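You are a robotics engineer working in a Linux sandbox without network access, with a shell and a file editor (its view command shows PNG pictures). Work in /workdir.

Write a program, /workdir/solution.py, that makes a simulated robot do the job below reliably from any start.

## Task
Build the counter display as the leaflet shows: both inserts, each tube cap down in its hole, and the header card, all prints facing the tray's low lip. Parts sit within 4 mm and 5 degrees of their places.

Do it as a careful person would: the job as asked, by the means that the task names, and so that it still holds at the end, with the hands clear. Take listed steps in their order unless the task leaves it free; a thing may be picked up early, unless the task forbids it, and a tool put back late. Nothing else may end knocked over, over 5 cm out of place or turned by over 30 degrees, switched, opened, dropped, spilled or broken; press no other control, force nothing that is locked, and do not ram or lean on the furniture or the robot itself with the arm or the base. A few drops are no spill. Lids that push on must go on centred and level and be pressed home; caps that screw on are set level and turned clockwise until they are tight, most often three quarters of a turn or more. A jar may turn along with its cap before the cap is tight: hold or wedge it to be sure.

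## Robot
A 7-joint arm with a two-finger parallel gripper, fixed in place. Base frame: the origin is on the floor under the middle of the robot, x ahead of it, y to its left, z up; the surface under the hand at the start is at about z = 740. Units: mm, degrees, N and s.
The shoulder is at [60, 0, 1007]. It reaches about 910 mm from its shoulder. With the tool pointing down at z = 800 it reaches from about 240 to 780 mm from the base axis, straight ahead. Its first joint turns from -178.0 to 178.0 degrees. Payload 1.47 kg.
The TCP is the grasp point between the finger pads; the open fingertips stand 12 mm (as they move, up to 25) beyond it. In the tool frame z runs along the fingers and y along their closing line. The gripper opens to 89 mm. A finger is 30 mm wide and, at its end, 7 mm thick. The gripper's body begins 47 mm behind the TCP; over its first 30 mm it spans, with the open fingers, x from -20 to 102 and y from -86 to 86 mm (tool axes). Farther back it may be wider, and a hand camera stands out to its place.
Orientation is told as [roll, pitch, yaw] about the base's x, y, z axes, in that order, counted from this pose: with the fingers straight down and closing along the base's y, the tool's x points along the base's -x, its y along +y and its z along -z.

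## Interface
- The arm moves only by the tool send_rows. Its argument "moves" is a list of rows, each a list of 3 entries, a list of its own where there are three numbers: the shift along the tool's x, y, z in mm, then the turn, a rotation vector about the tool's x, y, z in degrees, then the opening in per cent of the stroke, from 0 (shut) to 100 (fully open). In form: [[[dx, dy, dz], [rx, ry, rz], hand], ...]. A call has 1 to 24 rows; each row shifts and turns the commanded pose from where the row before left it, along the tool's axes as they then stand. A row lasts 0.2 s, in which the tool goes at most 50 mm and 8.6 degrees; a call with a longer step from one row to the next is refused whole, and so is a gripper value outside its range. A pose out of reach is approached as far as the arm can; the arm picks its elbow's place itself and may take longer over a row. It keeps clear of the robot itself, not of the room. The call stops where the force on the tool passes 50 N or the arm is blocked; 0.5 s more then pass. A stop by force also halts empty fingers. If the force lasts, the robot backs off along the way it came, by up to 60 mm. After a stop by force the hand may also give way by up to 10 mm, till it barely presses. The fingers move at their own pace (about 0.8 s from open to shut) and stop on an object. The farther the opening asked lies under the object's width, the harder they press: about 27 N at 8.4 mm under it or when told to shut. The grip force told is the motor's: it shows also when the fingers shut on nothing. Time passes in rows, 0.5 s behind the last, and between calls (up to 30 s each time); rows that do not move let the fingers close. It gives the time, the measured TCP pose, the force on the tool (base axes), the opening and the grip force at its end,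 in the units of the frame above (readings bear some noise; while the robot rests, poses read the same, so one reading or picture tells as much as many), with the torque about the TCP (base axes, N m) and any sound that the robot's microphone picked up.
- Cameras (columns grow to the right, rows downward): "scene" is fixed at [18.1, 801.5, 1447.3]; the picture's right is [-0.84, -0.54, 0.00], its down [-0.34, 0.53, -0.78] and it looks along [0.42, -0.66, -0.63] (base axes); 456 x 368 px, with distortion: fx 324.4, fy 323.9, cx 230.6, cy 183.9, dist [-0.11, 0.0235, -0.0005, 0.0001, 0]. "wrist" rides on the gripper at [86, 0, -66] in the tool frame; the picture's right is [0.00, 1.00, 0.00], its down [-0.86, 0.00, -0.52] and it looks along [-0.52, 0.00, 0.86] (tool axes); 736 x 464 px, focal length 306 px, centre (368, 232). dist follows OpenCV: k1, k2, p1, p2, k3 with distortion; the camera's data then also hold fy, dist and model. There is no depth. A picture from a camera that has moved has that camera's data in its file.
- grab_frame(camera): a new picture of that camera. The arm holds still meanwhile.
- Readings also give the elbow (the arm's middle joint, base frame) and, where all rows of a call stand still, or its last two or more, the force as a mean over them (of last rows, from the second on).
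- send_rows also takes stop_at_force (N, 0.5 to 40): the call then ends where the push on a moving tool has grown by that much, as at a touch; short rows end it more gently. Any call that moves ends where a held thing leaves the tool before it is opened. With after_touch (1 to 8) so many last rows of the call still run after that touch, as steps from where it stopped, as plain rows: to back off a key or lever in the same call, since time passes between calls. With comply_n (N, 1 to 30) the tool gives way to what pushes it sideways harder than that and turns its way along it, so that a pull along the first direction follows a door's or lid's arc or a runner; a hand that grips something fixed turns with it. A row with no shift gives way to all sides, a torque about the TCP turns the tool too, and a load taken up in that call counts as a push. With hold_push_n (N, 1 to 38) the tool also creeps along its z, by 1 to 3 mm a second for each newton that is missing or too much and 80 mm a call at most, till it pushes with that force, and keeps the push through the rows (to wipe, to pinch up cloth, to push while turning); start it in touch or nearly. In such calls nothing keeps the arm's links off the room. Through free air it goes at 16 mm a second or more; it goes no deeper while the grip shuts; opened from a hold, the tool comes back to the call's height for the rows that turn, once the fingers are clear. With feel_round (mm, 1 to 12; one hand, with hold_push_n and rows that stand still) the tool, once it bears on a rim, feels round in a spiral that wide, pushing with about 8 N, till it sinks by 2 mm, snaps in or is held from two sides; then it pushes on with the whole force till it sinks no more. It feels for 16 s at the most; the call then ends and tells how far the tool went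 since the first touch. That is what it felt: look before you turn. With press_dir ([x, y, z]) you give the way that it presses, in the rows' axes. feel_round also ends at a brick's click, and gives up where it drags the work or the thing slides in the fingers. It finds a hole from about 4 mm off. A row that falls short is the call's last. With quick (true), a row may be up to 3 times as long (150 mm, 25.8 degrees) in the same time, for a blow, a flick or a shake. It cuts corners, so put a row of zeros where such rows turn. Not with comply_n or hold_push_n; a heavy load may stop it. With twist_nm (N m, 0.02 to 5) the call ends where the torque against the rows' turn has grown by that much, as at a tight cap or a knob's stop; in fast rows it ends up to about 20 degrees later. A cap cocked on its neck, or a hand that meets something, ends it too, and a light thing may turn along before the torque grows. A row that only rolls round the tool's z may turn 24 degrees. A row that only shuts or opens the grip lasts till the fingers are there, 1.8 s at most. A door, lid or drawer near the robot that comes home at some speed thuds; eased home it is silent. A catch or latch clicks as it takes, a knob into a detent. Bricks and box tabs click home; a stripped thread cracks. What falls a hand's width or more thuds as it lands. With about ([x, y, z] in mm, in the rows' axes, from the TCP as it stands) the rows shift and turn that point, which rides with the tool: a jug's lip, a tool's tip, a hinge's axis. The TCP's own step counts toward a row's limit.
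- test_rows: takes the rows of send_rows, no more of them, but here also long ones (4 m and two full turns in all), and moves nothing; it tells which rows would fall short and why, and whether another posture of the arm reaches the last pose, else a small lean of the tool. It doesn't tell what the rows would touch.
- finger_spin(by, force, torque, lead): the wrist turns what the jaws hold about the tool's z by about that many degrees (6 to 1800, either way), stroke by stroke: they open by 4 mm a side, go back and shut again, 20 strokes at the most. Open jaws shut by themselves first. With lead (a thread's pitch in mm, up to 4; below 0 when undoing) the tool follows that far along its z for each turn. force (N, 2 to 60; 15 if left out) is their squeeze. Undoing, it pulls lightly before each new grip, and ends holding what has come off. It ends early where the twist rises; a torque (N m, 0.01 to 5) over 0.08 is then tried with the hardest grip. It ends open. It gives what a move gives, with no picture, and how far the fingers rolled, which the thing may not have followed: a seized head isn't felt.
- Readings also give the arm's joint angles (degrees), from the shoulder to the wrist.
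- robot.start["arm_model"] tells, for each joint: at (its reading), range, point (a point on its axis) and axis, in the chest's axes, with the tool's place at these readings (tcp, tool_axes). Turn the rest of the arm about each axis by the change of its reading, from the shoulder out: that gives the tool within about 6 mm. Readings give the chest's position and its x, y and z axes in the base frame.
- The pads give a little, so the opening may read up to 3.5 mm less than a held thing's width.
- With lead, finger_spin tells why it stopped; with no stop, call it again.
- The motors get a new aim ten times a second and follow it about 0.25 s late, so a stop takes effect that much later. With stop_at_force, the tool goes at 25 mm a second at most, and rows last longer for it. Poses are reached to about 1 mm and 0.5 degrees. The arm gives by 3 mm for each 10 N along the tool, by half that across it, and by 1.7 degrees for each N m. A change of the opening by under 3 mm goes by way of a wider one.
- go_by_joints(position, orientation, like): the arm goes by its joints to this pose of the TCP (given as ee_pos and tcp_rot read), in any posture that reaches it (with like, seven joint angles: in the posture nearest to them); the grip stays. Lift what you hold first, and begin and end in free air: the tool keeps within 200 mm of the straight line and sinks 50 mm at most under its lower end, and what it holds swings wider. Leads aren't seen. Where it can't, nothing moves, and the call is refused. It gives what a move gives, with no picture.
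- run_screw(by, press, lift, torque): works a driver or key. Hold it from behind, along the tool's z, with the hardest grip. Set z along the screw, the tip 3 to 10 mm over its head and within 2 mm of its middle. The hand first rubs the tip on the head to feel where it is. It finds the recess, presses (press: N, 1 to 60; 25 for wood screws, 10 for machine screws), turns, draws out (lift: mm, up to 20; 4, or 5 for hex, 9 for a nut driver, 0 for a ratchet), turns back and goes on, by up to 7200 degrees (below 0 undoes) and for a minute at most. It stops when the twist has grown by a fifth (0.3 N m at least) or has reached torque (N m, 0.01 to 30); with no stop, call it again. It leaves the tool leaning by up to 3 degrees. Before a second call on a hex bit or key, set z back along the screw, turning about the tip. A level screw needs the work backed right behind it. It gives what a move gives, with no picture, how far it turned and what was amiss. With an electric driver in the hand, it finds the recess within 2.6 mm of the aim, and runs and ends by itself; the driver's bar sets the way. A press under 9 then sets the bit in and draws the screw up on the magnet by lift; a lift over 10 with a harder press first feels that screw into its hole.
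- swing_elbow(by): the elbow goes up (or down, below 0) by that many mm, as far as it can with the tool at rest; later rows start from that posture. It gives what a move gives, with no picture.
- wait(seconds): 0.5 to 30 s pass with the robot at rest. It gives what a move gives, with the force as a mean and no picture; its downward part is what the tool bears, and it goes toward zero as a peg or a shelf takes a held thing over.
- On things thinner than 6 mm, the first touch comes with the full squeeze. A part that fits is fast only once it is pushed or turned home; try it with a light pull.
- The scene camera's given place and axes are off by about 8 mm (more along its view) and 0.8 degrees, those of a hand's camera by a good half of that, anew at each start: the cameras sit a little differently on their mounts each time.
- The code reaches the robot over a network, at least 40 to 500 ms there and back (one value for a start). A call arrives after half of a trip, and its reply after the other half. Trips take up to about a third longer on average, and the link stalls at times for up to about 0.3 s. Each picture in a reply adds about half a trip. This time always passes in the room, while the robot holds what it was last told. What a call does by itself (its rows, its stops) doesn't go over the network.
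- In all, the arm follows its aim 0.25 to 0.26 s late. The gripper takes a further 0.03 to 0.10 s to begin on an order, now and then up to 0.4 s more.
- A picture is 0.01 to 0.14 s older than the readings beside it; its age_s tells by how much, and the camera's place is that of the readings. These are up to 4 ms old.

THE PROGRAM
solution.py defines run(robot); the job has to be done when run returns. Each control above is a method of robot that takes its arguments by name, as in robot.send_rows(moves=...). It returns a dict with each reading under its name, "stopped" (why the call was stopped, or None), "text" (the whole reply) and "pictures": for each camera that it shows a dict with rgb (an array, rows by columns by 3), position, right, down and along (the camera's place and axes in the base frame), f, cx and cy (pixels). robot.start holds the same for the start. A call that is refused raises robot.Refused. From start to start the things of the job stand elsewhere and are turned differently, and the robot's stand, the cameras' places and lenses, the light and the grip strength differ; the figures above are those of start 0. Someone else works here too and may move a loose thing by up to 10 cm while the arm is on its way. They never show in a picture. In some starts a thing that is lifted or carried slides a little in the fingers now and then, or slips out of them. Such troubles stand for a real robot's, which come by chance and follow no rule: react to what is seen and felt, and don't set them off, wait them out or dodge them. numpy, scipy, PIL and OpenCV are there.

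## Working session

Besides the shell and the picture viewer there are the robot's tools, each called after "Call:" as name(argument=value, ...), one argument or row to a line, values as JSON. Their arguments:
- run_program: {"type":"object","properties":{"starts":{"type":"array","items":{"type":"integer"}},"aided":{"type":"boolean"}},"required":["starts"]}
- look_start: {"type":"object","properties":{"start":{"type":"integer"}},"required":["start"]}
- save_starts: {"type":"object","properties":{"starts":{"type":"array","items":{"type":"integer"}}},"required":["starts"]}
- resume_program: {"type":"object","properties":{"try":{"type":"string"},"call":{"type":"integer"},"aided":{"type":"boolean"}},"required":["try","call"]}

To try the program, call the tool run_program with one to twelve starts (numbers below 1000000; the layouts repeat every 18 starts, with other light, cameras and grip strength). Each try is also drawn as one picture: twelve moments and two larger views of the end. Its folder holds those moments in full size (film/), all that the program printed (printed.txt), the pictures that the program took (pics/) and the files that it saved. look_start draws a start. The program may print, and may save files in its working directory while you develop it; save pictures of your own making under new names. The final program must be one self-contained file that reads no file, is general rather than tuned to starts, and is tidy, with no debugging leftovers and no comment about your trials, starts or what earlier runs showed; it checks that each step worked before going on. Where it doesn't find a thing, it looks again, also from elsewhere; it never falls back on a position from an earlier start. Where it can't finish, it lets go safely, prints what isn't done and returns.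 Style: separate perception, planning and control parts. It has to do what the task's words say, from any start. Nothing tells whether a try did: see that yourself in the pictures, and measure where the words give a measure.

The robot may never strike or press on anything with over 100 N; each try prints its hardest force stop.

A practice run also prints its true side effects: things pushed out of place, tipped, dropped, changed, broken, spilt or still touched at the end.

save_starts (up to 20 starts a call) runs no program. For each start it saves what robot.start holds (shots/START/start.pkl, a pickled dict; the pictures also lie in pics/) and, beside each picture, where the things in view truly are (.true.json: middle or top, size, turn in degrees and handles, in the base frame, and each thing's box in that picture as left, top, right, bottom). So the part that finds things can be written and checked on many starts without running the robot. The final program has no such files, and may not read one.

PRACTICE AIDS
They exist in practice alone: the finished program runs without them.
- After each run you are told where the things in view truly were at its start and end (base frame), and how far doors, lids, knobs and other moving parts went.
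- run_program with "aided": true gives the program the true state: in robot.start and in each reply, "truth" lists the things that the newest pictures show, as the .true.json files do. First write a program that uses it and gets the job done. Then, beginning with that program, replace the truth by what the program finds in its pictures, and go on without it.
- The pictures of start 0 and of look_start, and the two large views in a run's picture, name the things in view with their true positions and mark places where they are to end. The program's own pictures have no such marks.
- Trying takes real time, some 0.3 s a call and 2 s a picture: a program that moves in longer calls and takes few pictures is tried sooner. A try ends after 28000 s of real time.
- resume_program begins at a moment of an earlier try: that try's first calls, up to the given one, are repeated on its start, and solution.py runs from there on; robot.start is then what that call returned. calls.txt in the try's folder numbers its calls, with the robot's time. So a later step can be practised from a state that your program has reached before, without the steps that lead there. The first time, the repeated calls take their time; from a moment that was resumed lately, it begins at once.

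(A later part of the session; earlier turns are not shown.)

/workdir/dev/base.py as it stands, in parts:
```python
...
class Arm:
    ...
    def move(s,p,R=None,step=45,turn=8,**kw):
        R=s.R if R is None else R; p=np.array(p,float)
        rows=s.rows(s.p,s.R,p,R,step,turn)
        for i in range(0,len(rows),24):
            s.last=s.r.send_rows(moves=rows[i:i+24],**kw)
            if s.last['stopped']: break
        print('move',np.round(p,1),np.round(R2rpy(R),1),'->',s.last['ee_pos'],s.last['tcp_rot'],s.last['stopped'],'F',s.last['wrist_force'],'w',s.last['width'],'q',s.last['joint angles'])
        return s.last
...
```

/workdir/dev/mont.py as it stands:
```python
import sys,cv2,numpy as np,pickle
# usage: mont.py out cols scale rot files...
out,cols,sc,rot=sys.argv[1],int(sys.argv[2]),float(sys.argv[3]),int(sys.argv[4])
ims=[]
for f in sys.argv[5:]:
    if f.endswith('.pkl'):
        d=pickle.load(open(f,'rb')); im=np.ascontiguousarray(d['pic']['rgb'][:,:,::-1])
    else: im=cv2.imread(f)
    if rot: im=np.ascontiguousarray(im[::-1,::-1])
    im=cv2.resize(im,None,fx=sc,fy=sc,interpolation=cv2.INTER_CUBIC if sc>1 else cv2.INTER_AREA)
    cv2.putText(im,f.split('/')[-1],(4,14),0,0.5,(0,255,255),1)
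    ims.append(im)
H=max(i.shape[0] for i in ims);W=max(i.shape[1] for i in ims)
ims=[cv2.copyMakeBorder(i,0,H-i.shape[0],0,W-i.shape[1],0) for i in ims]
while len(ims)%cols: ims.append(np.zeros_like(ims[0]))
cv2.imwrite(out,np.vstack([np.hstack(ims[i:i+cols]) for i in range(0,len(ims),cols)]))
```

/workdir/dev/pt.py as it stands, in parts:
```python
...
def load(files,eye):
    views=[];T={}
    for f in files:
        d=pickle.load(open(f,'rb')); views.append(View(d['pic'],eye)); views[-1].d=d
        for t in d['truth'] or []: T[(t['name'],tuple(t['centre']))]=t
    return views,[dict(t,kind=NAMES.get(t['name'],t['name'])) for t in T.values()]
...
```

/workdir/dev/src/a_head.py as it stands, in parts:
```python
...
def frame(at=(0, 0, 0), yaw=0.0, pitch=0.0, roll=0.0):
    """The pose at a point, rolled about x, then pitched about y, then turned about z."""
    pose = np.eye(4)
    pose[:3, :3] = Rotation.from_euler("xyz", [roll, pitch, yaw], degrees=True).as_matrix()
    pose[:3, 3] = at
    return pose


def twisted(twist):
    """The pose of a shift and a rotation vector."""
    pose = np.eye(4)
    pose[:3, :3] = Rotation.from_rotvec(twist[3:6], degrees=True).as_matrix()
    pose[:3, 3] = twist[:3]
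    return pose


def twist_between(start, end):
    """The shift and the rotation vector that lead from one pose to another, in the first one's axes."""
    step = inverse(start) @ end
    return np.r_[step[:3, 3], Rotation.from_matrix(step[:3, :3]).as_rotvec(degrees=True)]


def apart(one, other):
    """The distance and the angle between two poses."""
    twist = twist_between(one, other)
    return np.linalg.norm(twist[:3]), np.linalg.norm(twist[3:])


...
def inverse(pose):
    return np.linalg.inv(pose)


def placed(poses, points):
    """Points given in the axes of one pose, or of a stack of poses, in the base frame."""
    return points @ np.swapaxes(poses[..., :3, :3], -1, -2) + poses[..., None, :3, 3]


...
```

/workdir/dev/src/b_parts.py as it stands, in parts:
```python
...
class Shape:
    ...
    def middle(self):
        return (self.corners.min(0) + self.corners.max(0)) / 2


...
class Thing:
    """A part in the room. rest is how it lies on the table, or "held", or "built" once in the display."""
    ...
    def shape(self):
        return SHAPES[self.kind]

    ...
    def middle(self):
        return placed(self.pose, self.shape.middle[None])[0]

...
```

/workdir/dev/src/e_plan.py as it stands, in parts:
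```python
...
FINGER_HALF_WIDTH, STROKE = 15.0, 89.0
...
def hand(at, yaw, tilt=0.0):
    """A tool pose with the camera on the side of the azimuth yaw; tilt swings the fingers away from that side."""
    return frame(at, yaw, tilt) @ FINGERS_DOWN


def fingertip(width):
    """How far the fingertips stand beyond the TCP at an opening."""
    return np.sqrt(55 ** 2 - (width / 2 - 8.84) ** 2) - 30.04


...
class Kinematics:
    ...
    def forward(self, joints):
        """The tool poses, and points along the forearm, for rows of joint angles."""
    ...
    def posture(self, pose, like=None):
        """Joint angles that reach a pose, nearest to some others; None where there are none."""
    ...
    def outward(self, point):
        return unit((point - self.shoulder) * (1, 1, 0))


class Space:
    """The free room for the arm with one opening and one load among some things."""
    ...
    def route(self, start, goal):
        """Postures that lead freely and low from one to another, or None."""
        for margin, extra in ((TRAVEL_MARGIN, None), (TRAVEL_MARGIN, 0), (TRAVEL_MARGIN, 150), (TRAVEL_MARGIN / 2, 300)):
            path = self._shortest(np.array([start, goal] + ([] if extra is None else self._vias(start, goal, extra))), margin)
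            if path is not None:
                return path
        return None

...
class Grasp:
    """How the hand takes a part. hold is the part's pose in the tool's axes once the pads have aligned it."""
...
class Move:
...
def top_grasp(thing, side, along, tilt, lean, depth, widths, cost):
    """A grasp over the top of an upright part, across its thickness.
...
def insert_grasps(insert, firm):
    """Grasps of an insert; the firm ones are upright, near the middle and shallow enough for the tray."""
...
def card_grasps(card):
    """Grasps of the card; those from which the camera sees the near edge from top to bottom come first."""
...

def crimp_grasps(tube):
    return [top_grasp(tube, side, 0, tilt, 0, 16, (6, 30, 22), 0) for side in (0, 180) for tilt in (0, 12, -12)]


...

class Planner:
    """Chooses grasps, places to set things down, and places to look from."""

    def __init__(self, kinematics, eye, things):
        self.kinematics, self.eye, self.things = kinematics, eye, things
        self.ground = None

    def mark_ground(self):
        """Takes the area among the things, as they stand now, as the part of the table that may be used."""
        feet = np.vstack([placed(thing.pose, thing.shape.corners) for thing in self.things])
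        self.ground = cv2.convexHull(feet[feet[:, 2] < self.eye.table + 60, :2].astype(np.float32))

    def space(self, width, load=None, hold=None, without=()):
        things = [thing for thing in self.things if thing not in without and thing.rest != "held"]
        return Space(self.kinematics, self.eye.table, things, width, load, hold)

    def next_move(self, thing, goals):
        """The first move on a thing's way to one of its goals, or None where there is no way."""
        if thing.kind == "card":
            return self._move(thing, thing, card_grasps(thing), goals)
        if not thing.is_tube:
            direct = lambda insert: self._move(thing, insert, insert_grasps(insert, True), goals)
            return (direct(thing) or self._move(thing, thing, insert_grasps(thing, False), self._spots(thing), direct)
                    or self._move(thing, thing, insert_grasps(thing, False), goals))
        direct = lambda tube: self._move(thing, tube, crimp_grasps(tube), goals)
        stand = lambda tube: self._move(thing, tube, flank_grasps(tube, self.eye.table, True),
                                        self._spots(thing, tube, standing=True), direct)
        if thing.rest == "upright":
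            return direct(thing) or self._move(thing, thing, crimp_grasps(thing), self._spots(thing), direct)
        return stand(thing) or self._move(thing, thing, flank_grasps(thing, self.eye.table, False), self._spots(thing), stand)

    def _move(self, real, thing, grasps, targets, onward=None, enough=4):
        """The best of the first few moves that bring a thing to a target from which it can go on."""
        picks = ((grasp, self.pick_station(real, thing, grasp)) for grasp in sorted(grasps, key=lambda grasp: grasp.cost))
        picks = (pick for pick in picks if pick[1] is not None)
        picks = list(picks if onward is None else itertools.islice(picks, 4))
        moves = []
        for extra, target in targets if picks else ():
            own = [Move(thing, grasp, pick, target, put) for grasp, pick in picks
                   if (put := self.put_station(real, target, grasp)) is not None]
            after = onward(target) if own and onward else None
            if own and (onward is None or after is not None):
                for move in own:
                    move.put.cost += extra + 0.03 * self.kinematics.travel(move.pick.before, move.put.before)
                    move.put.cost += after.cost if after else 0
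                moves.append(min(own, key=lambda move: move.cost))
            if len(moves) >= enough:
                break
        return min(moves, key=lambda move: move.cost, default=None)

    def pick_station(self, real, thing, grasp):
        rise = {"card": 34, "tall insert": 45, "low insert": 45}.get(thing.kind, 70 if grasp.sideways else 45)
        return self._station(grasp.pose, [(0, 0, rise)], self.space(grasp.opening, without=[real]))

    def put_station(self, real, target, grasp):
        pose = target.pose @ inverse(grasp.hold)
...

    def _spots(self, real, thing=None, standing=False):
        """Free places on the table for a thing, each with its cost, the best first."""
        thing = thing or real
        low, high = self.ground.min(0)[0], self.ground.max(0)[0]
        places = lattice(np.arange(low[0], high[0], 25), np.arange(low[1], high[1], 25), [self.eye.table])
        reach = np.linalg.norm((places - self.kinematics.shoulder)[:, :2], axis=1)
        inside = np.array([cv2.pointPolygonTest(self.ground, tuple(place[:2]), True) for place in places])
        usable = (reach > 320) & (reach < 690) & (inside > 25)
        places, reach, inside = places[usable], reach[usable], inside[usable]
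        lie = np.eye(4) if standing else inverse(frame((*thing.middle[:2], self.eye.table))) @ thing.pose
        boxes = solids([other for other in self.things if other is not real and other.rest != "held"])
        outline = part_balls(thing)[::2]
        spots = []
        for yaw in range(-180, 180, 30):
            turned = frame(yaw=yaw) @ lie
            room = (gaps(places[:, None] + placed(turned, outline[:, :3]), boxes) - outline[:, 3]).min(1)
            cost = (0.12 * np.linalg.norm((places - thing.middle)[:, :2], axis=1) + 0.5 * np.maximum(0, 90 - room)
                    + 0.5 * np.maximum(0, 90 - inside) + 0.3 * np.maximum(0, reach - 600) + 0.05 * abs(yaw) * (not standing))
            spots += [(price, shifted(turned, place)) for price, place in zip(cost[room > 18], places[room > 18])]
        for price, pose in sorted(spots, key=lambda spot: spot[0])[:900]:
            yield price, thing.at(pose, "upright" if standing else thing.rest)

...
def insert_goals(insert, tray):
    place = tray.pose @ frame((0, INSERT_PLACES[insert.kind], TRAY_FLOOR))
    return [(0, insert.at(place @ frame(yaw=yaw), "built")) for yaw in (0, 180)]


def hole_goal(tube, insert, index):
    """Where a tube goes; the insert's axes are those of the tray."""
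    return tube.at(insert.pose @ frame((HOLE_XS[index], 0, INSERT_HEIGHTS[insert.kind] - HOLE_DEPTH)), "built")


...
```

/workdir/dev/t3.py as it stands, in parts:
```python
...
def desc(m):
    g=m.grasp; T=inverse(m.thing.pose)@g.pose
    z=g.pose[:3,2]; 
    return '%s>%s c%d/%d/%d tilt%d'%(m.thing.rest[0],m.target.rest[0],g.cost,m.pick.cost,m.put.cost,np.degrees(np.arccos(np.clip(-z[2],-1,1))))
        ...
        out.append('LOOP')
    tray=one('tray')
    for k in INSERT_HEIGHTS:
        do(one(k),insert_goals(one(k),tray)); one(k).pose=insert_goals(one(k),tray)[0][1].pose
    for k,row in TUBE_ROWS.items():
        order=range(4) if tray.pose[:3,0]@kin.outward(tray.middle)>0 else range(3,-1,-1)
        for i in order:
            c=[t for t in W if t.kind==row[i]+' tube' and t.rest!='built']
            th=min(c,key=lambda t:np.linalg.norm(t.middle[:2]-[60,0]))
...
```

View /workdir/view/a.png

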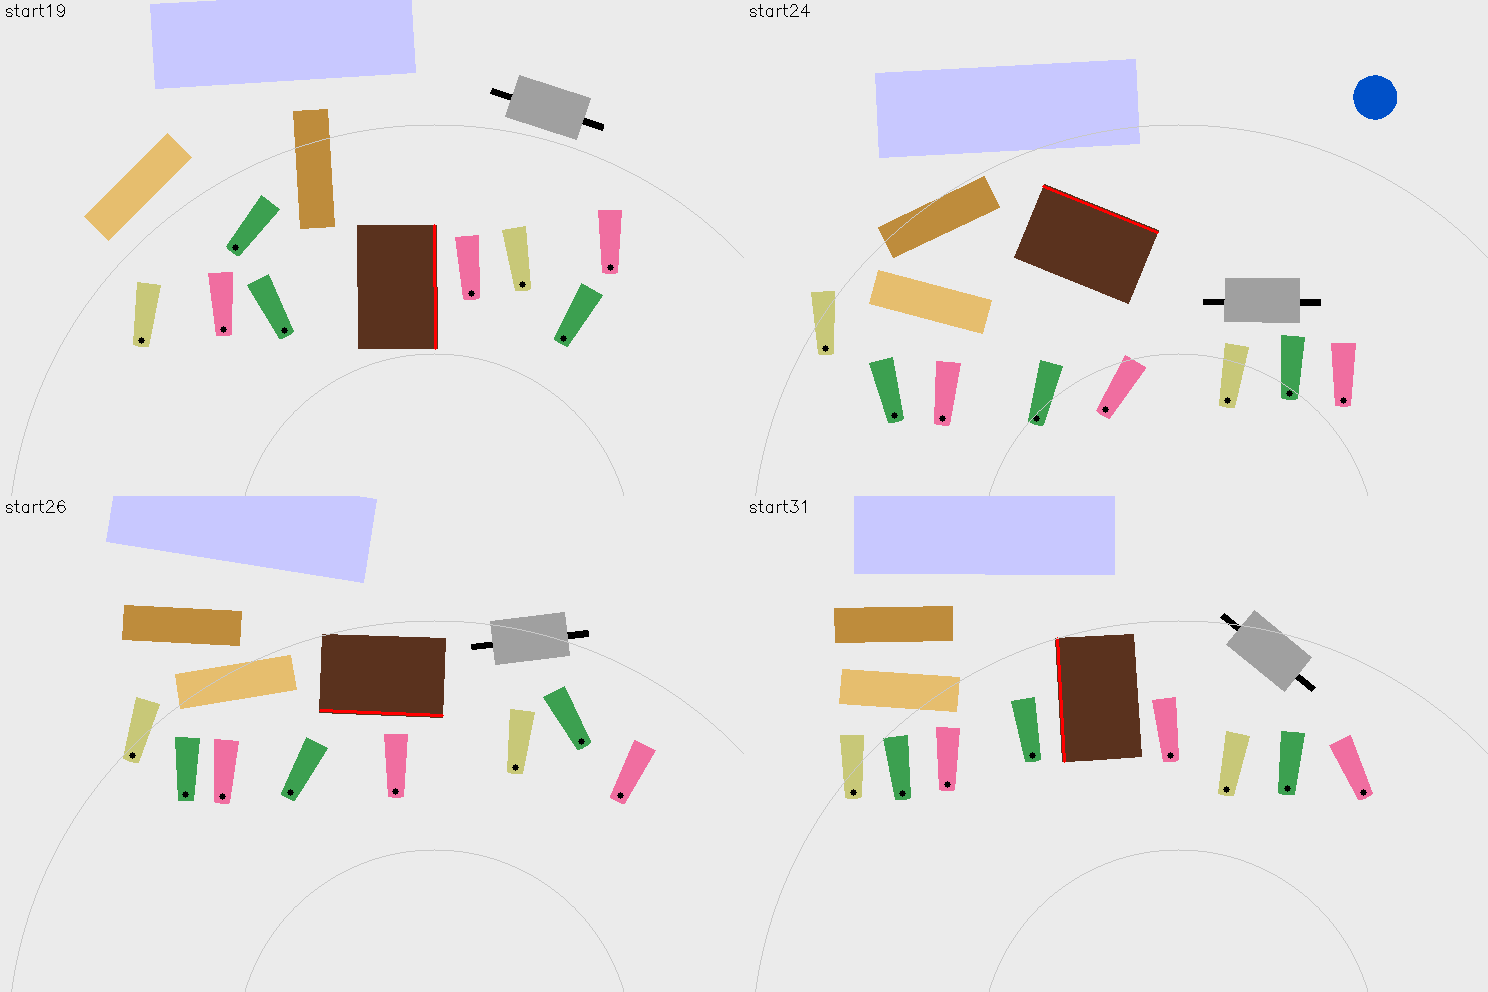

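```bash
cd /workdir; cut -c1-170 runs/008_start0/printed.txt | sed -n 1,75p; head -30 runs/008_start0/calls.txt | cut -c1-140; ls runs/008_start0/pics | wc -l
```

```text
go 0.8 [ 391.  -26. 1100.] err [1.5 0.4 0.4] [ 0.  -0.1  0.1]  q [  72  -51  -45  118  -34  101 -147] F [0.3, 0.5, -0.2] w 88.6 0.0
joints 4.8 [ 420.  100. 1080.] err [-0.4 -0.3  0. ] [-0.1  0.1  0. ]  q [ 15 -20   0 119   0  82  15] F [0.2, -0.7, 0.1] w 88.6 0.0
grip 72 72.1 0.1 [420.1, 100.2, 1080.1] [0.7, 0.7, -0.5]
joints 8.0 [532. 418. 900.] err [-0.6  0.2  0. ] [-0.1 -0.2  0. ]  q [ 41  35   1  80  -1  66 -55] F [-0.2, 0.0, -0.1] w 72.1 0.0
joints 9.0 [532. 418. 803.] err [0.2 0.3 0.4] [-0.2 -0.1  0.1]  q [ 40  42   2  85  -2  54 -54] F [0.1, -1.2, 1.0] w 72.1 0.1
grip 46 55.2 23.2 [531.8, 418.1, 802.7] [-0.2, -0.1, 1.0]
go 11.4 [532. 418. 893.] err [-1.7 -1.2 -0.9] [-0.2 -0.1  0.1]  q [ 40  35   3  81  -2  64 -54] F [-1.2, 0.1, 0.4] w 55.2 22.4
     TRUTH tall display insert [530.0, 416.0, 857.0] 97.0 0
joints 13.2 [502. 145. 883.] err [-0.2 -0.3 -0.3] [ 0.   0.1 -0. ]  q [ 21   5  -3 125   0  49 -71] F [-0.5, -0.1, -0.6] w 55.2 23.0
joints 14.1 [502. 145. 844.] err [ 0.2 -0.3  0.2] [ 0.   0.1 -0. ]  q [ 21   9  -3 128   1  43 -71] F [0.0, 0.3, -0.8] w 55.2 23.6
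     TRUTH tall display insert [502.0, 145.0, 808.0] 89.0 0
go 17.0 [502. 145. 806.] err [ 0.2 -0.2  0.4] [-0.1  0.1 -0. ]  q [ 18  14   0 129   0  38 -71] F [0.7, 1.2, 1.8] w 55.2 23.3
     TRUTH tall display insert [503.0, 144.0, 771.0] 89.0 0
grip 59 58.2 0.1 [502.2, 144.5, 806.2] [0.4, -0.2, -0.6]
go 19.4 [502. 145. 900.] err [ 0.5 -1.8 -2.2] [-0.1  0.  -0. ]  q [ 17   4   1 124   0  52 -71] F [0.5, 0.1, -0.3] w 58.2 0.0
     TRUTH tall display insert [502.0, 144.0, 771.0] 89.0 0
     TRUTH display tray [526.0, 144.0, 759.0] 89.0 0
grip 72 71.7 0.1 [503.2, 143.2, 897.1] [-0.5, 0.6, 0.3]
joints 22.2 [425. 373. 900.] err [-0.6  0.3  0.4] [-0.  -0.1 -0.2]  q [ 45  14   1 111   0  55 -42] F [0.9, 0.6, -0.3] w 71.7 0.1
joints 23.3 [425. 373. 787.] err [ 0.1 -0.2  0.1] [ 0.   0.  -0.3]  q [ 44  25   2 116  -1  39 -41] F [-0.3, 0.5, -0.3] w 71.7 0.0
grip 46 54.9 24.6 [424.8, 372.7, 786.7] [0.4, -0.2, -0.9]
go 25.7 [425. 373. 877.] err [-0.4  0.7  0.8] [0.  0.  0.2]  q [ 43  16   2 113  -1  52 -42] F [-0.2, 0.6, 0.4] w 54.9 24.5
     TRUTH low display insert [425.0, 374.0, 847.0] -92.0 0
joints 28.0 [559. 144. 867.] err [-0.2  0.6  1.5] [-0.2 -0.1  0. ]  q [ 16  16   0 114   0  50 -72] F [0.1, 0.3, 0.3] w 54.9 24.8
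joints 29.7 [559. 144. 828.] err [ 0.   0.1 -0.4] [-0.2  0.  -0. ]  q [ 16  20   0 116   0  44 -72] F [0.3, -0.2, -0.3] w 54.9 24.3
     TRUTH low display insert [559.0, 145.0, 797.0] -91.0 0
go 30.8 [559. 144. 820.] err [-0.1  0.2  0. ] [-0.2  0.  -0. ]  q [ 16  20   0 116   0  43 -72] F [-0.2, -0.2, 0.4] w 54.9 24.3
     TRUTH low display insert [558.0, 145.0, 790.0] -91.0 0
grip 59 58.6 0.0 [558.5, 144.3, 820.2] [-0.5, 0.0, -0.4]
go 33.3 [559. 144. 900.] err [-1.   1.4  1.4] [-0.1 -0.1 -0.1]  q [ 16  13   1 112   0  55 -72] F [-0.6, -0.2, -1.1] w 58.6 0.1
     TRUTH low display insert [559.0, 144.0, 760.0] -91.0 0
     TRUTH display tray [526.0, 144.0, 759.0] 89.0 0
grip 48 47.5 0.0 [558.0, 145.7, 901.9] [0.0, 0.4, 0.9]
joints 37.5 [310. 340. 850.] err [0.  0.1 0. ] [-0.3  0.1  0.1]  q [ 40  17   4 116  20  71  33] F [-0.6, 0.4, 0.5] w 47.5 0.1
     TRUTH foot balm travel tube [309.0, 340.0, 748.0] -90.0 98
joints 38.6 [310. 340. 776.] err [0.1 0.6 0.1] [-0.3  0.3  0.2]  q [ 43  25   1 118  22  62  29] F [0.5, 0.9, -0.1] w 47.5 0.0
go 39.7 [310. 340. 770.] err [0.9 1.1 0.1] [-0.2  0.1  0.1]  q [ 43  26   1 118  23  61  29] F [-0.3, 0.2, -1.0] w 47.5 0.0
grip 20 30.1 25.4 [310.9, 340.8, 770.4] [-0.8, 0.4, -0.5]
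     TRUTH foot balm travel tube [310.0, 341.0, 748.0] -90.0 97
go 42.2 [310. 340. 870.] err [-0.4  0.5  1.4] [ 0.  -0.1  0. ]  q [ 42  14   1 116  20  74  33] F [-0.3, -0.5, -0.2] w 30.1 25.6
REFUSED [477.60129013 439.115627   868.15646957] it found no way there; nothing moved
go 46.3 [478. 439. 868.] err [0.8 0.8 0.7] [-0.1 -0.1  0. ]  q [  17   35   12  104   75   64 -134] F [0.1, 0.1, -0.3] w 30.1 25.6
     TRUTH foot balm travel tube [471.0, 461.0, 871.0] 20.0 1
go 47.6 [478. 439. 796.] err [-1.   0.5  0.5] [-0.1 -0.1 -0.1]  q [  17   44   13  102   76   61 -141] F [-0.9, -0.3, -0.4] w 30.1 25.1
go 49.4 [478. 439. 784.] err [0.3 0.3 4.1] [ 0.  -0.  -0.1] stopped in row 6: the force on the tool changed by as much as was asked; the commanded pose now lies on the ro
     TRUTH foot balm travel tube [470.0, 461.0, 790.0] 20.0 1
grip 55 54.8 0.1 [477.9, 439.3, 788.3] [-0.2, -0.6, 1.0]
go 52.6 [494. 396. 837.] err [ 1.2 -1.   0.4] [ 0.  -0.  -0.1]  q [  13   38   11  104   72   67 -138] F [-0.2, 0.3, 0.0] w 54.8 0.1
go 53.8 [494. 396. 937.] err [ 0.9 -2.8  0.6] [-0.2 -0.1 -0.2]  q [  11   27   12  106   70   71 -128] F [0.0, -0.7, -0.9] w 54.8 0.1
     TRUTH foot balm travel tube [470.0, 461.0, 790.0] 20.0 0
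grip 35 35.0 0.1 [495.1, 394.5, 937.0] [-1.0, -1.1, 0.1]
joints 59.8 [470. 461. 900.] err [ 0.9 -0.2  0.3] [0.2 0.1 0.1]  q [48 32  0 84  0 64 28] F [0.9, -1.3, -0.7] w 35.0 0.0
     TRUTH foot balm travel tube [470.0, 461.0, 790.0] 20.0 0
joints 60.8 [470. 461. 858.] err [ 0.3 -0.3  0.9] [0.2 0.2 0.1]  q [48 34  0 87  0 58 28] F [0.7, -0.4, -0.1] w 35.0 0.0
grip 0 3.8 24.2 [470.2, 460.9, 858.0] [0.0, 0.9, -1.2]
     TRUTH foot balm travel tube [470.0, 461.0, 790.0] 20.0 0
go 63.9 [470. 461. 998.] err [ 1.  -0.3  0.5] [0.2 0.2 0.1]  q [48 30  0 72  0 79 28] F [-0.5, -0.7, -0.6] w 3.8 24.6
     TRUTH foot balm travel tube [471.0, 461.0, 930.0] 20.0 0
joints 67.0 [501.  75. 998.] err [-0.5 -0.6 -0.2] [-0.3  0.  -0.2]  q [ 17  -5  -7 118  -1  68 -78] F [-1.1, 0.4, 0.1] w 3.8 24.3
joints 68.1 [501.  75. 918.] err [-0.3  0.2  0.1] [-0.2 -0.1 -0.2]  q [ 17  -1  -7 127   0  54 -79] F [0.3, 0.2, 0.5] w 3.8 24.3
     TRUTH foot balm travel tube [501.0, 75.0, 850.0] 89.0 1
go 69.5 [501.  75. 878.] err [ 0.6  0.8 38.1] [-0.2 -0.1 -0.2] stopped in row 3: the force on the tool changed by as much as was asked; the commanded pose now lies on the
     TRUTH foot balm travel tube [502.0, 75.0, 848.0] 89.0 0
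grip 25 24.9 0.1 [501.5, 75.4, 915.6] [-1.0, -0.5, 0.0]
go 71.7 [501.  75. 980.] err [-1.4 -2.5  0.8] [-0.2 -0.1 -0.2]  q [ 16  -5  -7 120  -1  65 -79] F [-0.8, 0.3, -0.8] w 24.9 0.0
     TRUTH foot balm travel tube [500.0, 73.0, 830.0] 97.0 0
joints 75.0 [ 400.  300. 1000.] err [-0.1  0.2 -0.1] [0.2 0.1 0.2]  q [ 40  -4   2 116   0  68  41] F [0.4, -0.3, -0.2] w 24.9 0.0
grip 48 48.0 0.1 [400.0, 300.1, 999.9] [0.7, 0.0, -0.1]
joints 77.7 [322. 442. 850.] err [-0.5  0.5 -0.2] [-0.1 -0.1  0.1]  q [48 30  1 96 23 74 41] F [0.2, -0.1, 0.1] w 48.0 0.1
     TRUTH hand cream travel tube [321.0, 442.0, 748.0] -92.0 98
joints 78.8 [322. 442. 776.] err [-0.1 -0.3 -0.4] [-0.1  0.1  0.1]  q [48 37  2 98 24 66 38] F [0.3, 0.3, -0.6] w 48.0 0.1
go 79.9 [322. 442. 770.] err [0.  1.3 0.1] [-0.1  0.   0. ]  q [48 38  2 98 24 66 38] F [-1.1, 0.1, 0.3] w 48.0 0.0
grip 20 30.4 24.2 [322.4, 443.4, 770.7] [-1.1, 0.3, 0.3]
     TRUTH hand cream travel tube [321.0, 443.0, 748.0] -92.0 98
go 82.5 [322. 442. 870.] err [-0.5 -1.8  1.3] [-0.1  0.   0. ]  q [47 28  2 96 22 77 42] F [0.0, -0.2, -0.6] w 30.4 24.4
1 0.8 s send_rows
2 4.8 s go_by_joints
3 5.8 s send_rows
4 8.0 s go_by_joints
5 9.0 s go_by_joints
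6 10.2 s send_rows
7 11.4 s send_rows
8 11.5 s grab_frame
9 13.2 s go_by_joints
10 14.1 s go_by_joints
11 14.3 s grab_frame
12 17.0 s send_rows
13 17.1 s grab_frame
14 18.2 s send_rows
15 19.4 s send_rows
16 19.5 s grab_frame
17 19.6 s grab_frame
18 20.7 s send_rows
19 22.2 s go_by_joints
20 23.3 s go_by_joints
21 24.5 s send_rows
22 25.7 s send_rows
23 25.8 s grab_frame
24 28.0 s go_by_joints
25 29.7 s go_by_joints
26 29.8 s grab_frame
27 30.8 s send_rows
28 30.9 s grab_frame
29 32.3 s send_rows
30 33.3 s send_rows
90
```

```bash
cd /workdir; cp -r dev/src dev/src_v0; cat > dev/src/f_control.py <<'EOF'


# ======================================================================================
# Control
# ======================================================================================

TOOL_AT_ZERO = np.diag([-1.0, 1, -1, 1])
ROW_SHIFT, ROW_TURN, ROWS_PER_CALL = 42.0, 7.5, 24
TOUCH = 4.0


class Trouble(Exception):
    """A step did not go as planned."""


class Arm:
    """Moves the tool and the fingers, and checks that they get there."""

    def __init__(self, robot):
        self.robot, self.reading = robot, robot.start
        self.aim, self.opening = self.pose, min(self.width, STROKE)

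    @property
    def pose(self):
        roll, pitch, yaw = self.reading["tcp_rot"]
        return frame(self.reading["ee_pos"], yaw, pitch, roll) @ TOOL_AT_ZERO

    @property
    def joints(self):
        return np.array(self.reading["joint angles"], float)

    @property
    def width(self):
        return self.reading["width"]

    def rest(self):
        """Lets the arm come to rest, and gives the mean upward force on the tool."""
        self.reading = self.robot.wait(seconds=0.5)
        return self.reading["wrist_force"][2]

    def picture(self):
        self.rest()
        return self.robot.grab_frame(camera="wrist")["pictures"]["wrist"]

    def grip(self, opening):
        opening = float(np.clip(opening, 0, STROKE))
        if abs(opening - self.opening) > 0.5:
            self.opening = opening
            self._send([self.aim])

    def glide(self, goal):
        """Goes straight to a pose through free air."""
        if not self._send(self._line(goal, ROW_SHIFT / 2)):
            raise Trouble("the arm was stopped")

    def probe(self, goal, step=5.0, force=TOUCH):
        """Goes straight and slowly to a pose, or till the tool touches something. Gives the distance left."""
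        self._send(self._line(goal, step), stop_at_force=force)
        return apart(self.pose, goal)[0] if self.reading["stopped"] or apart(self.pose, goal)[0] > 5 else 0.0

    def follow(self, kinematics, route):
        """Leads the tool along the way that it takes when the joints go evenly from posture to posture."""
        poses = []
        for start, end in zip(route, route[1:]):
            marks = kinematics.forward(np.linspace(start, end, 13))[0]
            pace = max(max(shift / ROW_SHIFT, turn / ROW_TURN) for shift, turn in map(apart, marks, marks[1:]))
            count = int(12 * pace) + 1
            shares = np.r_[0.3, np.arange(1, count), count - 0.3, count] / count
            poses += list(kinematics.forward(start + shares[:, None] * (end - start))[0])
        if not self._send([*self._line(poses[0], ROW_SHIFT), *poses[1:]]):
            raise Trouble("the arm was stopped")
        self.settle(poses[-1], route[-1])

    def settle(self, goal, like=None):
        """Goes by the joints, which is more exact than by rows, to a pose that is near or in wide free air."""
        angles = Rotation.from_matrix((goal @ TOOL_AT_ZERO)[:3, :3]).as_euler("xyz", degrees=True)
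        try:
            self.reading = self.robot.go_by_joints(position=goal[:3, 3].tolist(), orientation=angles.tolist(),
                                                   like=(self.joints if like is None else like).tolist())
        except self.robot.Refused:
            self.glide(goal)
            return
        self.aim = self.pose if self.reading["stopped"] else goal
        if self.reading["stopped"]:
            raise Trouble("the arm was stopped")

    def _line(self, goal, step):
        twist = twist_between(self.aim, goal)
        count = int(max(np.linalg.norm(twist[:3]) / step, np.linalg.norm(twist[3:]) / ROW_TURN)) + 1
        return [self.aim @ twisted(twist * share / count) for share in range(1, count + 1)]

    def _send(self, poses, **options):
        """Sends the rows that lead through some poses. Tells whether the tool got to the last."""
        for first in range(0, len(poses), ROWS_PER_CALL):
            part = [self.aim, *poses[first:first + ROWS_PER_CALL]]
            rows = [[step[:3].tolist(), step[3:].tolist(), 100 * self.opening / STROKE]
                    for step in map(twist_between, part, part[1:])]
            self.reading = self.robot.send_rows(moves=rows, **options)
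            distance, angle = apart(self.pose, part[-1])
            if self.reading["stopped"] or distance > 8 or angle > 3:
                self.aim = self.pose
                return False
            self.aim = part[-1]
        return True
EOF
python3 - <<'EOF'
import re
p='/workdir/dev/src/e_plan.py'; s=open(p).read()
old=s[s.index('def crimp_grasps(tube):'):s.index('class Planner:')]
new='''def crimp_grasps(tube, best_side):
    return [top_grasp(tube, side, 0, tilt, 0, 16, (5, 30, 22), 80 * (side != best_side))
            for side in (0, 180) for tilt in (0, 12, -12)]


def flank_grasp(tube, table, side, tilt, along, lean, cost):
    """A grasp of a lying tube by its flanks, with the fingers' lowest corner just over the table.

    side: 0 puts the camera over the crimp; along: how far from the tube's middle toward the crimp;
    tilt: over the tube's axis; lean: across it
    """
    axis = tube.pose[:3, 2]
    level = frame((*tube.middle[:2], table + 1.5), np.degrees(np.arctan2(axis[1], axis[0])))
    width = np.interp(TUBE_LENGTH / 2 + along, (CAP_HEIGHT, TUBE_LENGTH), (2 * CAP_RADIUS, CRIMP_WIDTH))
    opening = width + (12 if lean else 16)
    heel = np.copysign(FINGER_HALF_WIDTH, tilt)
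    reach = FINGER_HALF_WIDTH * (1 if side == 0 else -1) - heel
    pose = (level @ frame((along, 0, 0), side)
            @ frame((-reach * np.cos(np.radians(tilt)), 0, (opening / 2 + 7) * np.sin(np.radians(abs(lean)))), roll=lean)
            @ hand((0, 0, 0), 0, tilt) @ frame((-heel, 0, -fingertip(width))))
    return Grasp(pose, inverse(pose) @ tube.pose, width, opening, opening + 4, cost, sideways=True)


def raising_grasps(tube, table):
    """Grasps from which a lying tube can be stood on its cap: the hand leans over the crimp."""
    return [flank_grasp(tube, table, 0, tilt, along, 0, 1.5 * (27 - tilt) + along)
            for tilt in (27, 21, 15, 9) for along in (2, 12)]


def shifting_grasps(tube, table, leans=(0, 10, -10)):
    """Grasps with which a lying tube can be laid elsewhere; they lean only where the tube is round."""
    return [flank_grasp(tube, table, side, tilt, along, lean, abs(tilt) + abs(along - 2) + 8 * abs(lean))
            for side in (0, 180) for tilt in (0, 15, -15, 30, -30, -45) for along in (2, -15, -30)
            for lean in leans if along == -30 or not lean]


'''
s=s.replace(old,new)
old=s[s.index('    def __init__(self, kinematics, eye, things):'):s.index('    def _move(self')]
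new='''    def __init__(self, kinematics, eye, things):
        self.kinematics, self.eye, self.things = kinematics, eye, things
        self.ground = None

    def mark_ground(self):
        """Takes the area among the things, as they stand now, as the part of the table that may be used."""
        feet = np.vstack([placed(thing.pose, thing.shape.corners) for thing in self.things])
        self.ground = cv2.convexHull(feet[feet[:, 2] < self.eye.table + 60, :2].astype(np.float32))

    def space(self, width, load=None, hold=None, without=()):
        things = [thing for thing in self.things if thing not in without and thing.rest != "held"]
        return Space(self.kinematics, self.eye.table, things, width, load, hold)

    def outer_end(self, pose):
        """0 where a pose's x axis points away from the robot, else 180."""
        return 0 if pose[:3, 0] @ self.kinematics.outward(pose[:3, 3]) > 0 else 180

    def next_move(self, thing, goals):
        """The first move on a thing's way to one of its goals, or None where there is no way."""
        if thing.kind == "card":
            return self._move(thing, thing, card_grasps(thing), goals)
        if not thing.is_tube:
            def direct(insert):
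                return self._move(thing, insert, insert_grasps(insert, True), goals)

            return (direct(thing) or self._move(thing, thing, insert_grasps(thing, False), self.spots(thing), direct)
                    or self._move(thing, thing, insert_grasps(thing, False), goals))
        side = self.outer_end(goals[0][1].pose)

        def plant(tube):
            return self._move(thing, tube, crimp_grasps(tube, side), goals)

        def stand(tube):
            return self._move(thing, tube, raising_grasps(tube, self.eye.table), self.spots(thing, tube, True), plant)

        if thing.rest != "lying":
            return plant(thing) or self._move(thing, thing, crimp_grasps(thing, side), self.spots(thing, thing, True), plant)
        return stand(thing) or self._move(thing, thing, shifting_grasps(thing, self.eye.table), self.spots(thing), stand)

    def clearing_move(self, tube, display):
        """The move that lays a tube elsewhere if the parts of the display would leave no room to take it."""
        later = Planner(self.kinematics, self.eye, self.things + display)
        later.ground, table = self.ground, self.eye.table

        def stand(lying):
            return later._move(tube, lying, raising_grasps(lying, table), later.spots(tube, lying, True), enough=1)

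        if tube.rest != "lying" or any(later.pick_station(tube, tube, grasp, least=4)
                                       for grasp in raising_grasps(tube, table) + shifting_grasps(tube, table, [0])):
            return None
        return self._move(tube, tube, shifting_grasps(tube, table), later.spots(tube), stand)

    def redirected(self, move, targets):
        """A move, whose thing is in the hand, with the first of some targets that can be reached; or None."""
        for _, target in targets:
            put = self.put_station(move.thing, target, move.grasp)
            if put is not None:
                return Move(move.thing, move.grasp, move.pick, target, put)
        return None

'''
s=s.replace(old,new)
s=s.replace('self._spots','self.spots').replace('def _spots','def spots')
s=s.replace('''    def pick_station(self, real, thing, grasp):''','''    def pick_station(self, real, thing, grasp, least=1.0):''')
s=s.replace('''self.space(grasp.opening, without=[real]))

    def put_station''','''self.space(grasp.opening, without=[real]), least)

    def put_station''')
s=s.replace("picks = list(picks if onward is None else itertools.islice(picks, 4))","picks = list(itertools.islice(picks, 4 if onward or thing.rest == \"lying\" else None))")
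open(p,'w').write(s)
p='/workdir/dev/t3.py'; s=open(p).read()
s=s.replace("    tray=one('tray')\n","""    tray=one('tray')
    ins={k:insert_goals(one(k),tray)[0][1] for k in INSERT_HEIGHTS}
    disp=list(ins.values())+[hole_goal(Thing(c+' tube',None),ins[k],i) for k,row in TUBE_ROWS.items() for i,c in enumerate(row)]
    for th in [t for t in W if t.is_tube]:
        m=P.clearing_move(th,disp)
        if m: out.append('CLEAR '+th.kind[:4]+' '+desc(m)); th.pose=m.target.pose
""")
open(p,'w').write(s)
EOF
export OMP_NUM_THREADS=1 OPENBLAS_NUM_THREADS=1; (timeout 550 python3 dev/t3.py 0 9 > /tmp/a.txt 2>&1 &  timeout 550 python3 dev/t3.py 9 18 > /tmp/b.txt 2>&1; wait); cat /tmp/a.txt /tmp/b.txt | sed -E 's/(tall|low ) u>b[^|]*\|//g; s/ tilt0//g; s/ n[0-9]//g'
```

```text
start19 t 39 CLEAR crea l>l c0/0/69 | CLEAR crea l>l c0/0/75 | CLEAR pink l>l c0/0/138 | CLEAR pink l>l c0/0/108 | CLEAR pink l>l c0/0/72 | CLEAR gree l>l c0/0/82 | CLEAR gree l>l c0/0/120 | CLEAR gree l>l c0/0/104 |  low  u>u c72/0/105 tilt12 |  card u>b c64/29/27 tilt10
start20 t 90 CLEAR crea l>l c0/0/102 | CLEAR crea l>l c0/0/151 | CLEAR pink l>l c0/0/115 | CLEAR pink l>l c0/0/68 | CLEAR pink l>l c0/0/151 | CLEAR gree l>l c0/13/104 | CLEAR gree l>l c0/0/74 | CLEAR gree l>l c0/0/114 | tall u>u c66/9/109 tilt20 |   card u>b c10/0/16 tilt1
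start21 t 50 CLEAR crea l>l c0/0/76 | CLEAR crea l>l c15/0/152 tilt15 | CLEAR pink l>l c0/0/60 | CLEAR pink l>l c0/0/99 | CLEAR pink l>l c0/0/117 | CLEAR gree l>l c0/0/117 | CLEAR gree l>l c0/0/112 | CLEAR gree l>l c0/0/89 | tall u>u c132/9/138 tilt17 |   card u>b c28/0/6 tilt4
start22 t 59 CLEAR crea l>l c0/0/85 | CLEAR crea l>l c0/0/147 | CLEAR pink l>l c0/0/76 | CLEAR pink l>l c15/0/90 tilt15 | CLEAR pink l>l c0/0/86 | CLEAR gree l>l c0/0/85 | CLEAR gree l>l c0/0/97 | CLEAR gree l>l c0/0/108 |   card u>b c10/0/16 tilt1
start24 t 55 CLEAR crea l>l c47/0/93 tilt15 | CLEAR crea l>l c0/0/149 | CLEAR pink l>l c0/0/92 | CLEAR pink l>l c15/0/117 tilt15 | CLEAR pink l>l c0/0/101 | CLEAR gree l>l c0/0/92 | CLEAR gree l>l c0/10/112 | CLEAR gree l>l c0/0/101 |   card u>b c10/0/14 tilt1
start25 t 66 CLEAR crea l>l c0/0/84 | CLEAR crea l>l c0/0/127 | CLEAR pink l>l c0/0/124 | CLEAR pink l>l c0/0/96 | CLEAR pink l>l c0/0/106 | CLEAR gree l>l c0/0/95 | CLEAR gree l>l c0/0/90 | CLEAR gree l>l c0/0/114 |   card u>b c10/0/21 tilt1
start26 t 37 CLEAR crea l>l c0/0/76 | CLEAR crea l>l c15/0/170 tilt15 | CLEAR pink l>l c0/0/110 | CLEAR pink l>l c0/0/130 | CLEAR pink l>l c0/0/136 | CLEAR gree l>l c0/0/122 | CLEAR gree l>l c0/0/93 | CLEAR gree l>l c0/12/127 |   card u>b c10/0/20 tilt1
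start27 t 101 CLEAR crea l>l c0/0/110 | CLEAR crea l>l c0/0/133 | CLEAR pink l>l c0/0/110 | CLEAR pink l>l c0/0/160 | CLEAR pink l>l c0/0/96 | CLEAR gree l>l c0/0/95 | CLEAR gree l>l c0/0/105 | CLEAR gree l>l c0/0/93 | tall u>u c30/0/92 tilt20 |  low  u>u c30/0/123 tilt20 |  card u>b c10/0/13 tilt1
start28 t 51 CLEAR crea l>l c0/0/80 | CLEAR crea l>l c0/0/167 | CLEAR pink l>l c0/0/59 | CLEAR pink l>l c0/0/123 | CLEAR pink l>l c0/0/110 | CLEAR gree l>l c0/0/112 | CLEAR gree l>l c0/0/115 | CLEAR gree l>l c17/0/98 | tall u>u c76/16/159 tilt35 |  low  u>u c30/0/240 tilt20 |  card u>b c28/0/14 tilt4
start18 t 59 CLEAR crea l>l c0/0/85 | CLEAR crea l>l c0/0/170 | CLEAR pink l>l c0/0/74 | CLEAR pink l>l c0/0/81 | CLEAR pink l>l c0/0/104 | CLEAR gree l>l c0/0/91 | CLEAR gree l>l c0/0/112 | CLEAR gree l>l c0/0/133 |   card u>b c10/0/20 tilt1
start23 t 51 CLEAR crea l>l c0/0/107 | CLEAR crea l>l c0/0/129 | CLEAR pink l>l c0/0/75 | CLEAR pink l>l c0/0/129 | CLEAR pink l>l c0/0/85 | CLEAR gree l>l c0/7/110 | CLEAR gree l>l c0/0/119 | CLEAR gree l>l c0/0/81 |   card u>b c10/0/12 tilt1
start29 t 124 CLEAR crea l>l c0/0/159 | CLEAR crea l>l c0/16/99 | CLEAR pink l>l c0/0/149 | CLEAR pink l>l c0/0/139 | CLEAR pink l>l c0/0/130 | CLEAR gree l>l c0/0/124 | CLEAR gree l>l c0/0/114 | CLEAR gree l>l c0/0/150 |   crea l>l c17/0/139 T7 | card u>b c10/0/15 tilt1
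start30 t 81 CLEAR crea l>l c0/0/68 | CLEAR crea l>l c0/0/146 | CLEAR pink l>l c0/0/92 | CLEAR pink l>l c0/0/144 | CLEAR pink l>l c0/0/148 | CLEAR gree l>l c30/0/114 tilt30 | CLEAR gree l>l c32/0/133 | CLEAR gree l>l c0/0/114 |   card u>b c32/0/10 tilt15
start31 t 44 CLEAR crea l>l c0/0/83 | CLEAR crea l>l c0/0/157 | CLEAR pink l>l c17/0/169 | CLEAR pink l>l c0/0/96 | CLEAR pink l>l c0/0/131 | CLEAR gree l>l c0/0/122 | CLEAR gree l>l c0/0/158 | CLEAR gree l>l c0/0/115 |   card u>b c10/0/12 tilt1
start32 t 54 CLEAR crea l>l c0/0/109 | CLEAR crea l>l c45/25/148 tilt45 | CLEAR pink l>l c0/0/72 | CLEAR pink l>l c0/0/120 | CLEAR pink l>l c0/0/94 | CLEAR gree l>l c0/0/101 | CLEAR gree l>l c0/0/119 | CLEAR gree l>l c0/0/106 | tall u>u c24/6/115 |   card u>b c10/0/10 tilt1
start33 t 53 CLEAR crea l>l c0/0/49 | CLEAR crea l>l c0/0/123 | CLEAR pink l>l c0/0/99 | CLEAR pink l>l c0/0/68 | CLEAR pink l>l c0/0/149 | CLEAR gree l>l c0/0/132 | CLEAR gree l>l c0/0/120 | CLEAR gree l>l c0/0/96 |   crea l>l c62/0/111 tilt29 | card u>b c45/0/37 tilt29
start34 t 75 CLEAR crea l>l c0/0/83 | CLEAR crea l>l c0/0/109 | CLEAR pink l>l c0/0/72 | CLEAR pink l>l c0/0/121 | CLEAR pink l>l c0/0/120 | CLEAR gree l>l c0/0/102 | CLEAR gree l>l c0/0/84 | CLEAR gree l>l c0/0/95 |   crea l>l c32/1/74 | NOROUTE False True | card u>b c10/0/8 tilt1
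```

```bash
cd /workdir; python3 - <<'EOF'
p='/workdir/dev/src/e_plan.py'; s=open(p).read()
s=s.replace("def pick_station(self, real, thing, grasp, least=1.0):","def pick_station(self, real, thing, grasp, spare=0.0):")
s=s.replace("self.space(grasp.opening, without=[real]), least)","self.space(grasp.opening + 2 * spare, without=[real]))")
s=s.replace("grasp, least=4)","grasp, spare=3)")
open(p,'w').write(s)
EOF
export OMP_NUM_THREADS=1 OPENBLAS_NUM_THREADS=1; (timeout 550 python3 dev/t3.py 0 9 > /tmp/a.txt 2>&1 &  timeout 550 python3 dev/t3.py 9 18 > /tmp/b.txt 2>&1; wait); cat /tmp/a.txt /tmp/b.txt | sed -E 's/(tall|low ) u>b[^|]*\|//g; s/ tilt0//g; s/ n[0-9]//g; s/[a-z]{4} l>l c0\/0\/[0-9]+ \|/L/g'
```

```text
start19 t 9 CLEAR L  low  u>u c72/0/104 tilt12 |  card u>b c64/29/27 tilt10
start20 t 22 tall u>u c66/9/109 tilt20 |   L gree l>l c0/13/76 | card u>b c10/0/16 tilt1
start21 t 12 tall u>u c120/24/92 tilt17 |   crea l>l c15/0/163 tilt15 | card u>b c28/0/6 tilt4
start22 t 24   L gree l>l c0/0/70 T5 | card u>b c10/0/16 tilt1
start24 t 41   pink l>l c0/0/117 T5 | crea l>l c47/0/110 tilt15 T13 | L gree l>l c0/10/143 T4 | card u>b c10/0/14 tilt1
start25 t 8   card u>b c10/0/21 tilt1
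start26 t 38 tall u>u c64/10/197 tilt35 |   crea l>l c0/0/148 T4 | pink l>l c17/0/87 T11 | L L card u>b c10/0/20 tilt1
start27 t 33 tall u>u c30/0/82 tilt20 |  low  u>u c30/0/104 tilt20 |  crea l>l c0/0/149 T15 | L card u>b c10/0/13 tilt1
start28 t 18 tall u>u c76/16/140 tilt35 |  low  u>u c30/0/102 tilt20 |  L gree l>l c0/0/68 T4 | L card u>b c28/0/14 tilt4
start18 t 15   card u>b c10/0/20 tilt1
start23 t 29   L L L gree l>l c0/0/83 T5 | card u>b c10/0/12 tilt1
start29 t 59   crea l>l c0/16/130 T29 | L L pink l>l c0/0/104 T5 | L gree l>l c0/2/84 | card u>b c10/0/15 tilt1
start30 t 13   pink l>l c0/0/76 T4 | card u>b c32/0/10 tilt15
start31 t 25 tall u>u c112/9/144 tilt35 |   L L L gree l>l c77/15/75 tilt45 | gree l>l c0/0/80 T4 | card u>b c10/0/12 tilt1
start32 t 26 tall u>u c30/0/121 tilt20 |   pink l>l c0/0/77 T9 | crea l>l c45/25/145 tilt45 | L card u>b c10/0/10 tilt1
start33 t 15   L card u>b c45/0/37 tilt29
start34 t 35   pink l>l c0/0/91 T9 | L card u>b c10/0/8 tilt1
start35 t 11   card u>b c32/0/31 tilt15
```

```bash
cd /workdir; python3 - <<'EOF'
import pickle
d=pickle.load(open('shots/0/start.pkl','rb'))
print(d.keys()); print({k:(v if k!='joints' else v[:2]) for k,v in d['arm_model'].items()}); print(d['chest position'])
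EOF
python3 dev/mont.py view/a.png 3 0.68 0 runs/008_start0/t{00,01,06,14,15,16,17,18,19}.pkl
```

```text
dict_keys(['stopped', 'text', 'time_s', 'ee_pos', 'tcp_rot', 'wrist_force', 'torque', 'width', 'grip_force', 'joint angles', 'elbow', 'chest position', 'chest axes', 'pictures', 'arm_model'])
{'at': [71.18, -53.84, -46.81, 124.61, -36.37, 96.86, -146.03], 'range': [[-175.0, 175.0], [-116.0, 118.0], [-175.0, 175.0], [-3.0, 181.0], [-175.0, 175.0], [-95.0, 178.0], [-175.0, 175.0]], 'point': [[60.0, 0.0, 0.0], [60.0, 0.0, 0.0], [-16.3, -223.9, 172.9], [26.8, -216.2, 201.9], [328.2, -68.3, 304.8], [328.2, -68.3, 304.8], [391.2, -25.9, 207.8]], 'axis': [[0.0, 0.0, 1.0], [-0.9465, 0.3226, 0.0], [-0.2605, -0.7642, 0.5901], [-0.5089, 0.6281, 0.5887], [0.8232, 0.5551, 0.1195], [-0.5591, 0.8291, -0.0001], [0.0001, 0.0, -1.0]], 'slides': [False, False, False, False, False, False, False], 'tcp': [391.2, -25.9, 58.0], 'tool_axes': [[-1.0, -0.0004, -0.0001], [-0.0004, 1.0, 0.0], [0.0001, 0.0, -1.0]]}
[0.1, 0.1, 1006.9]
```

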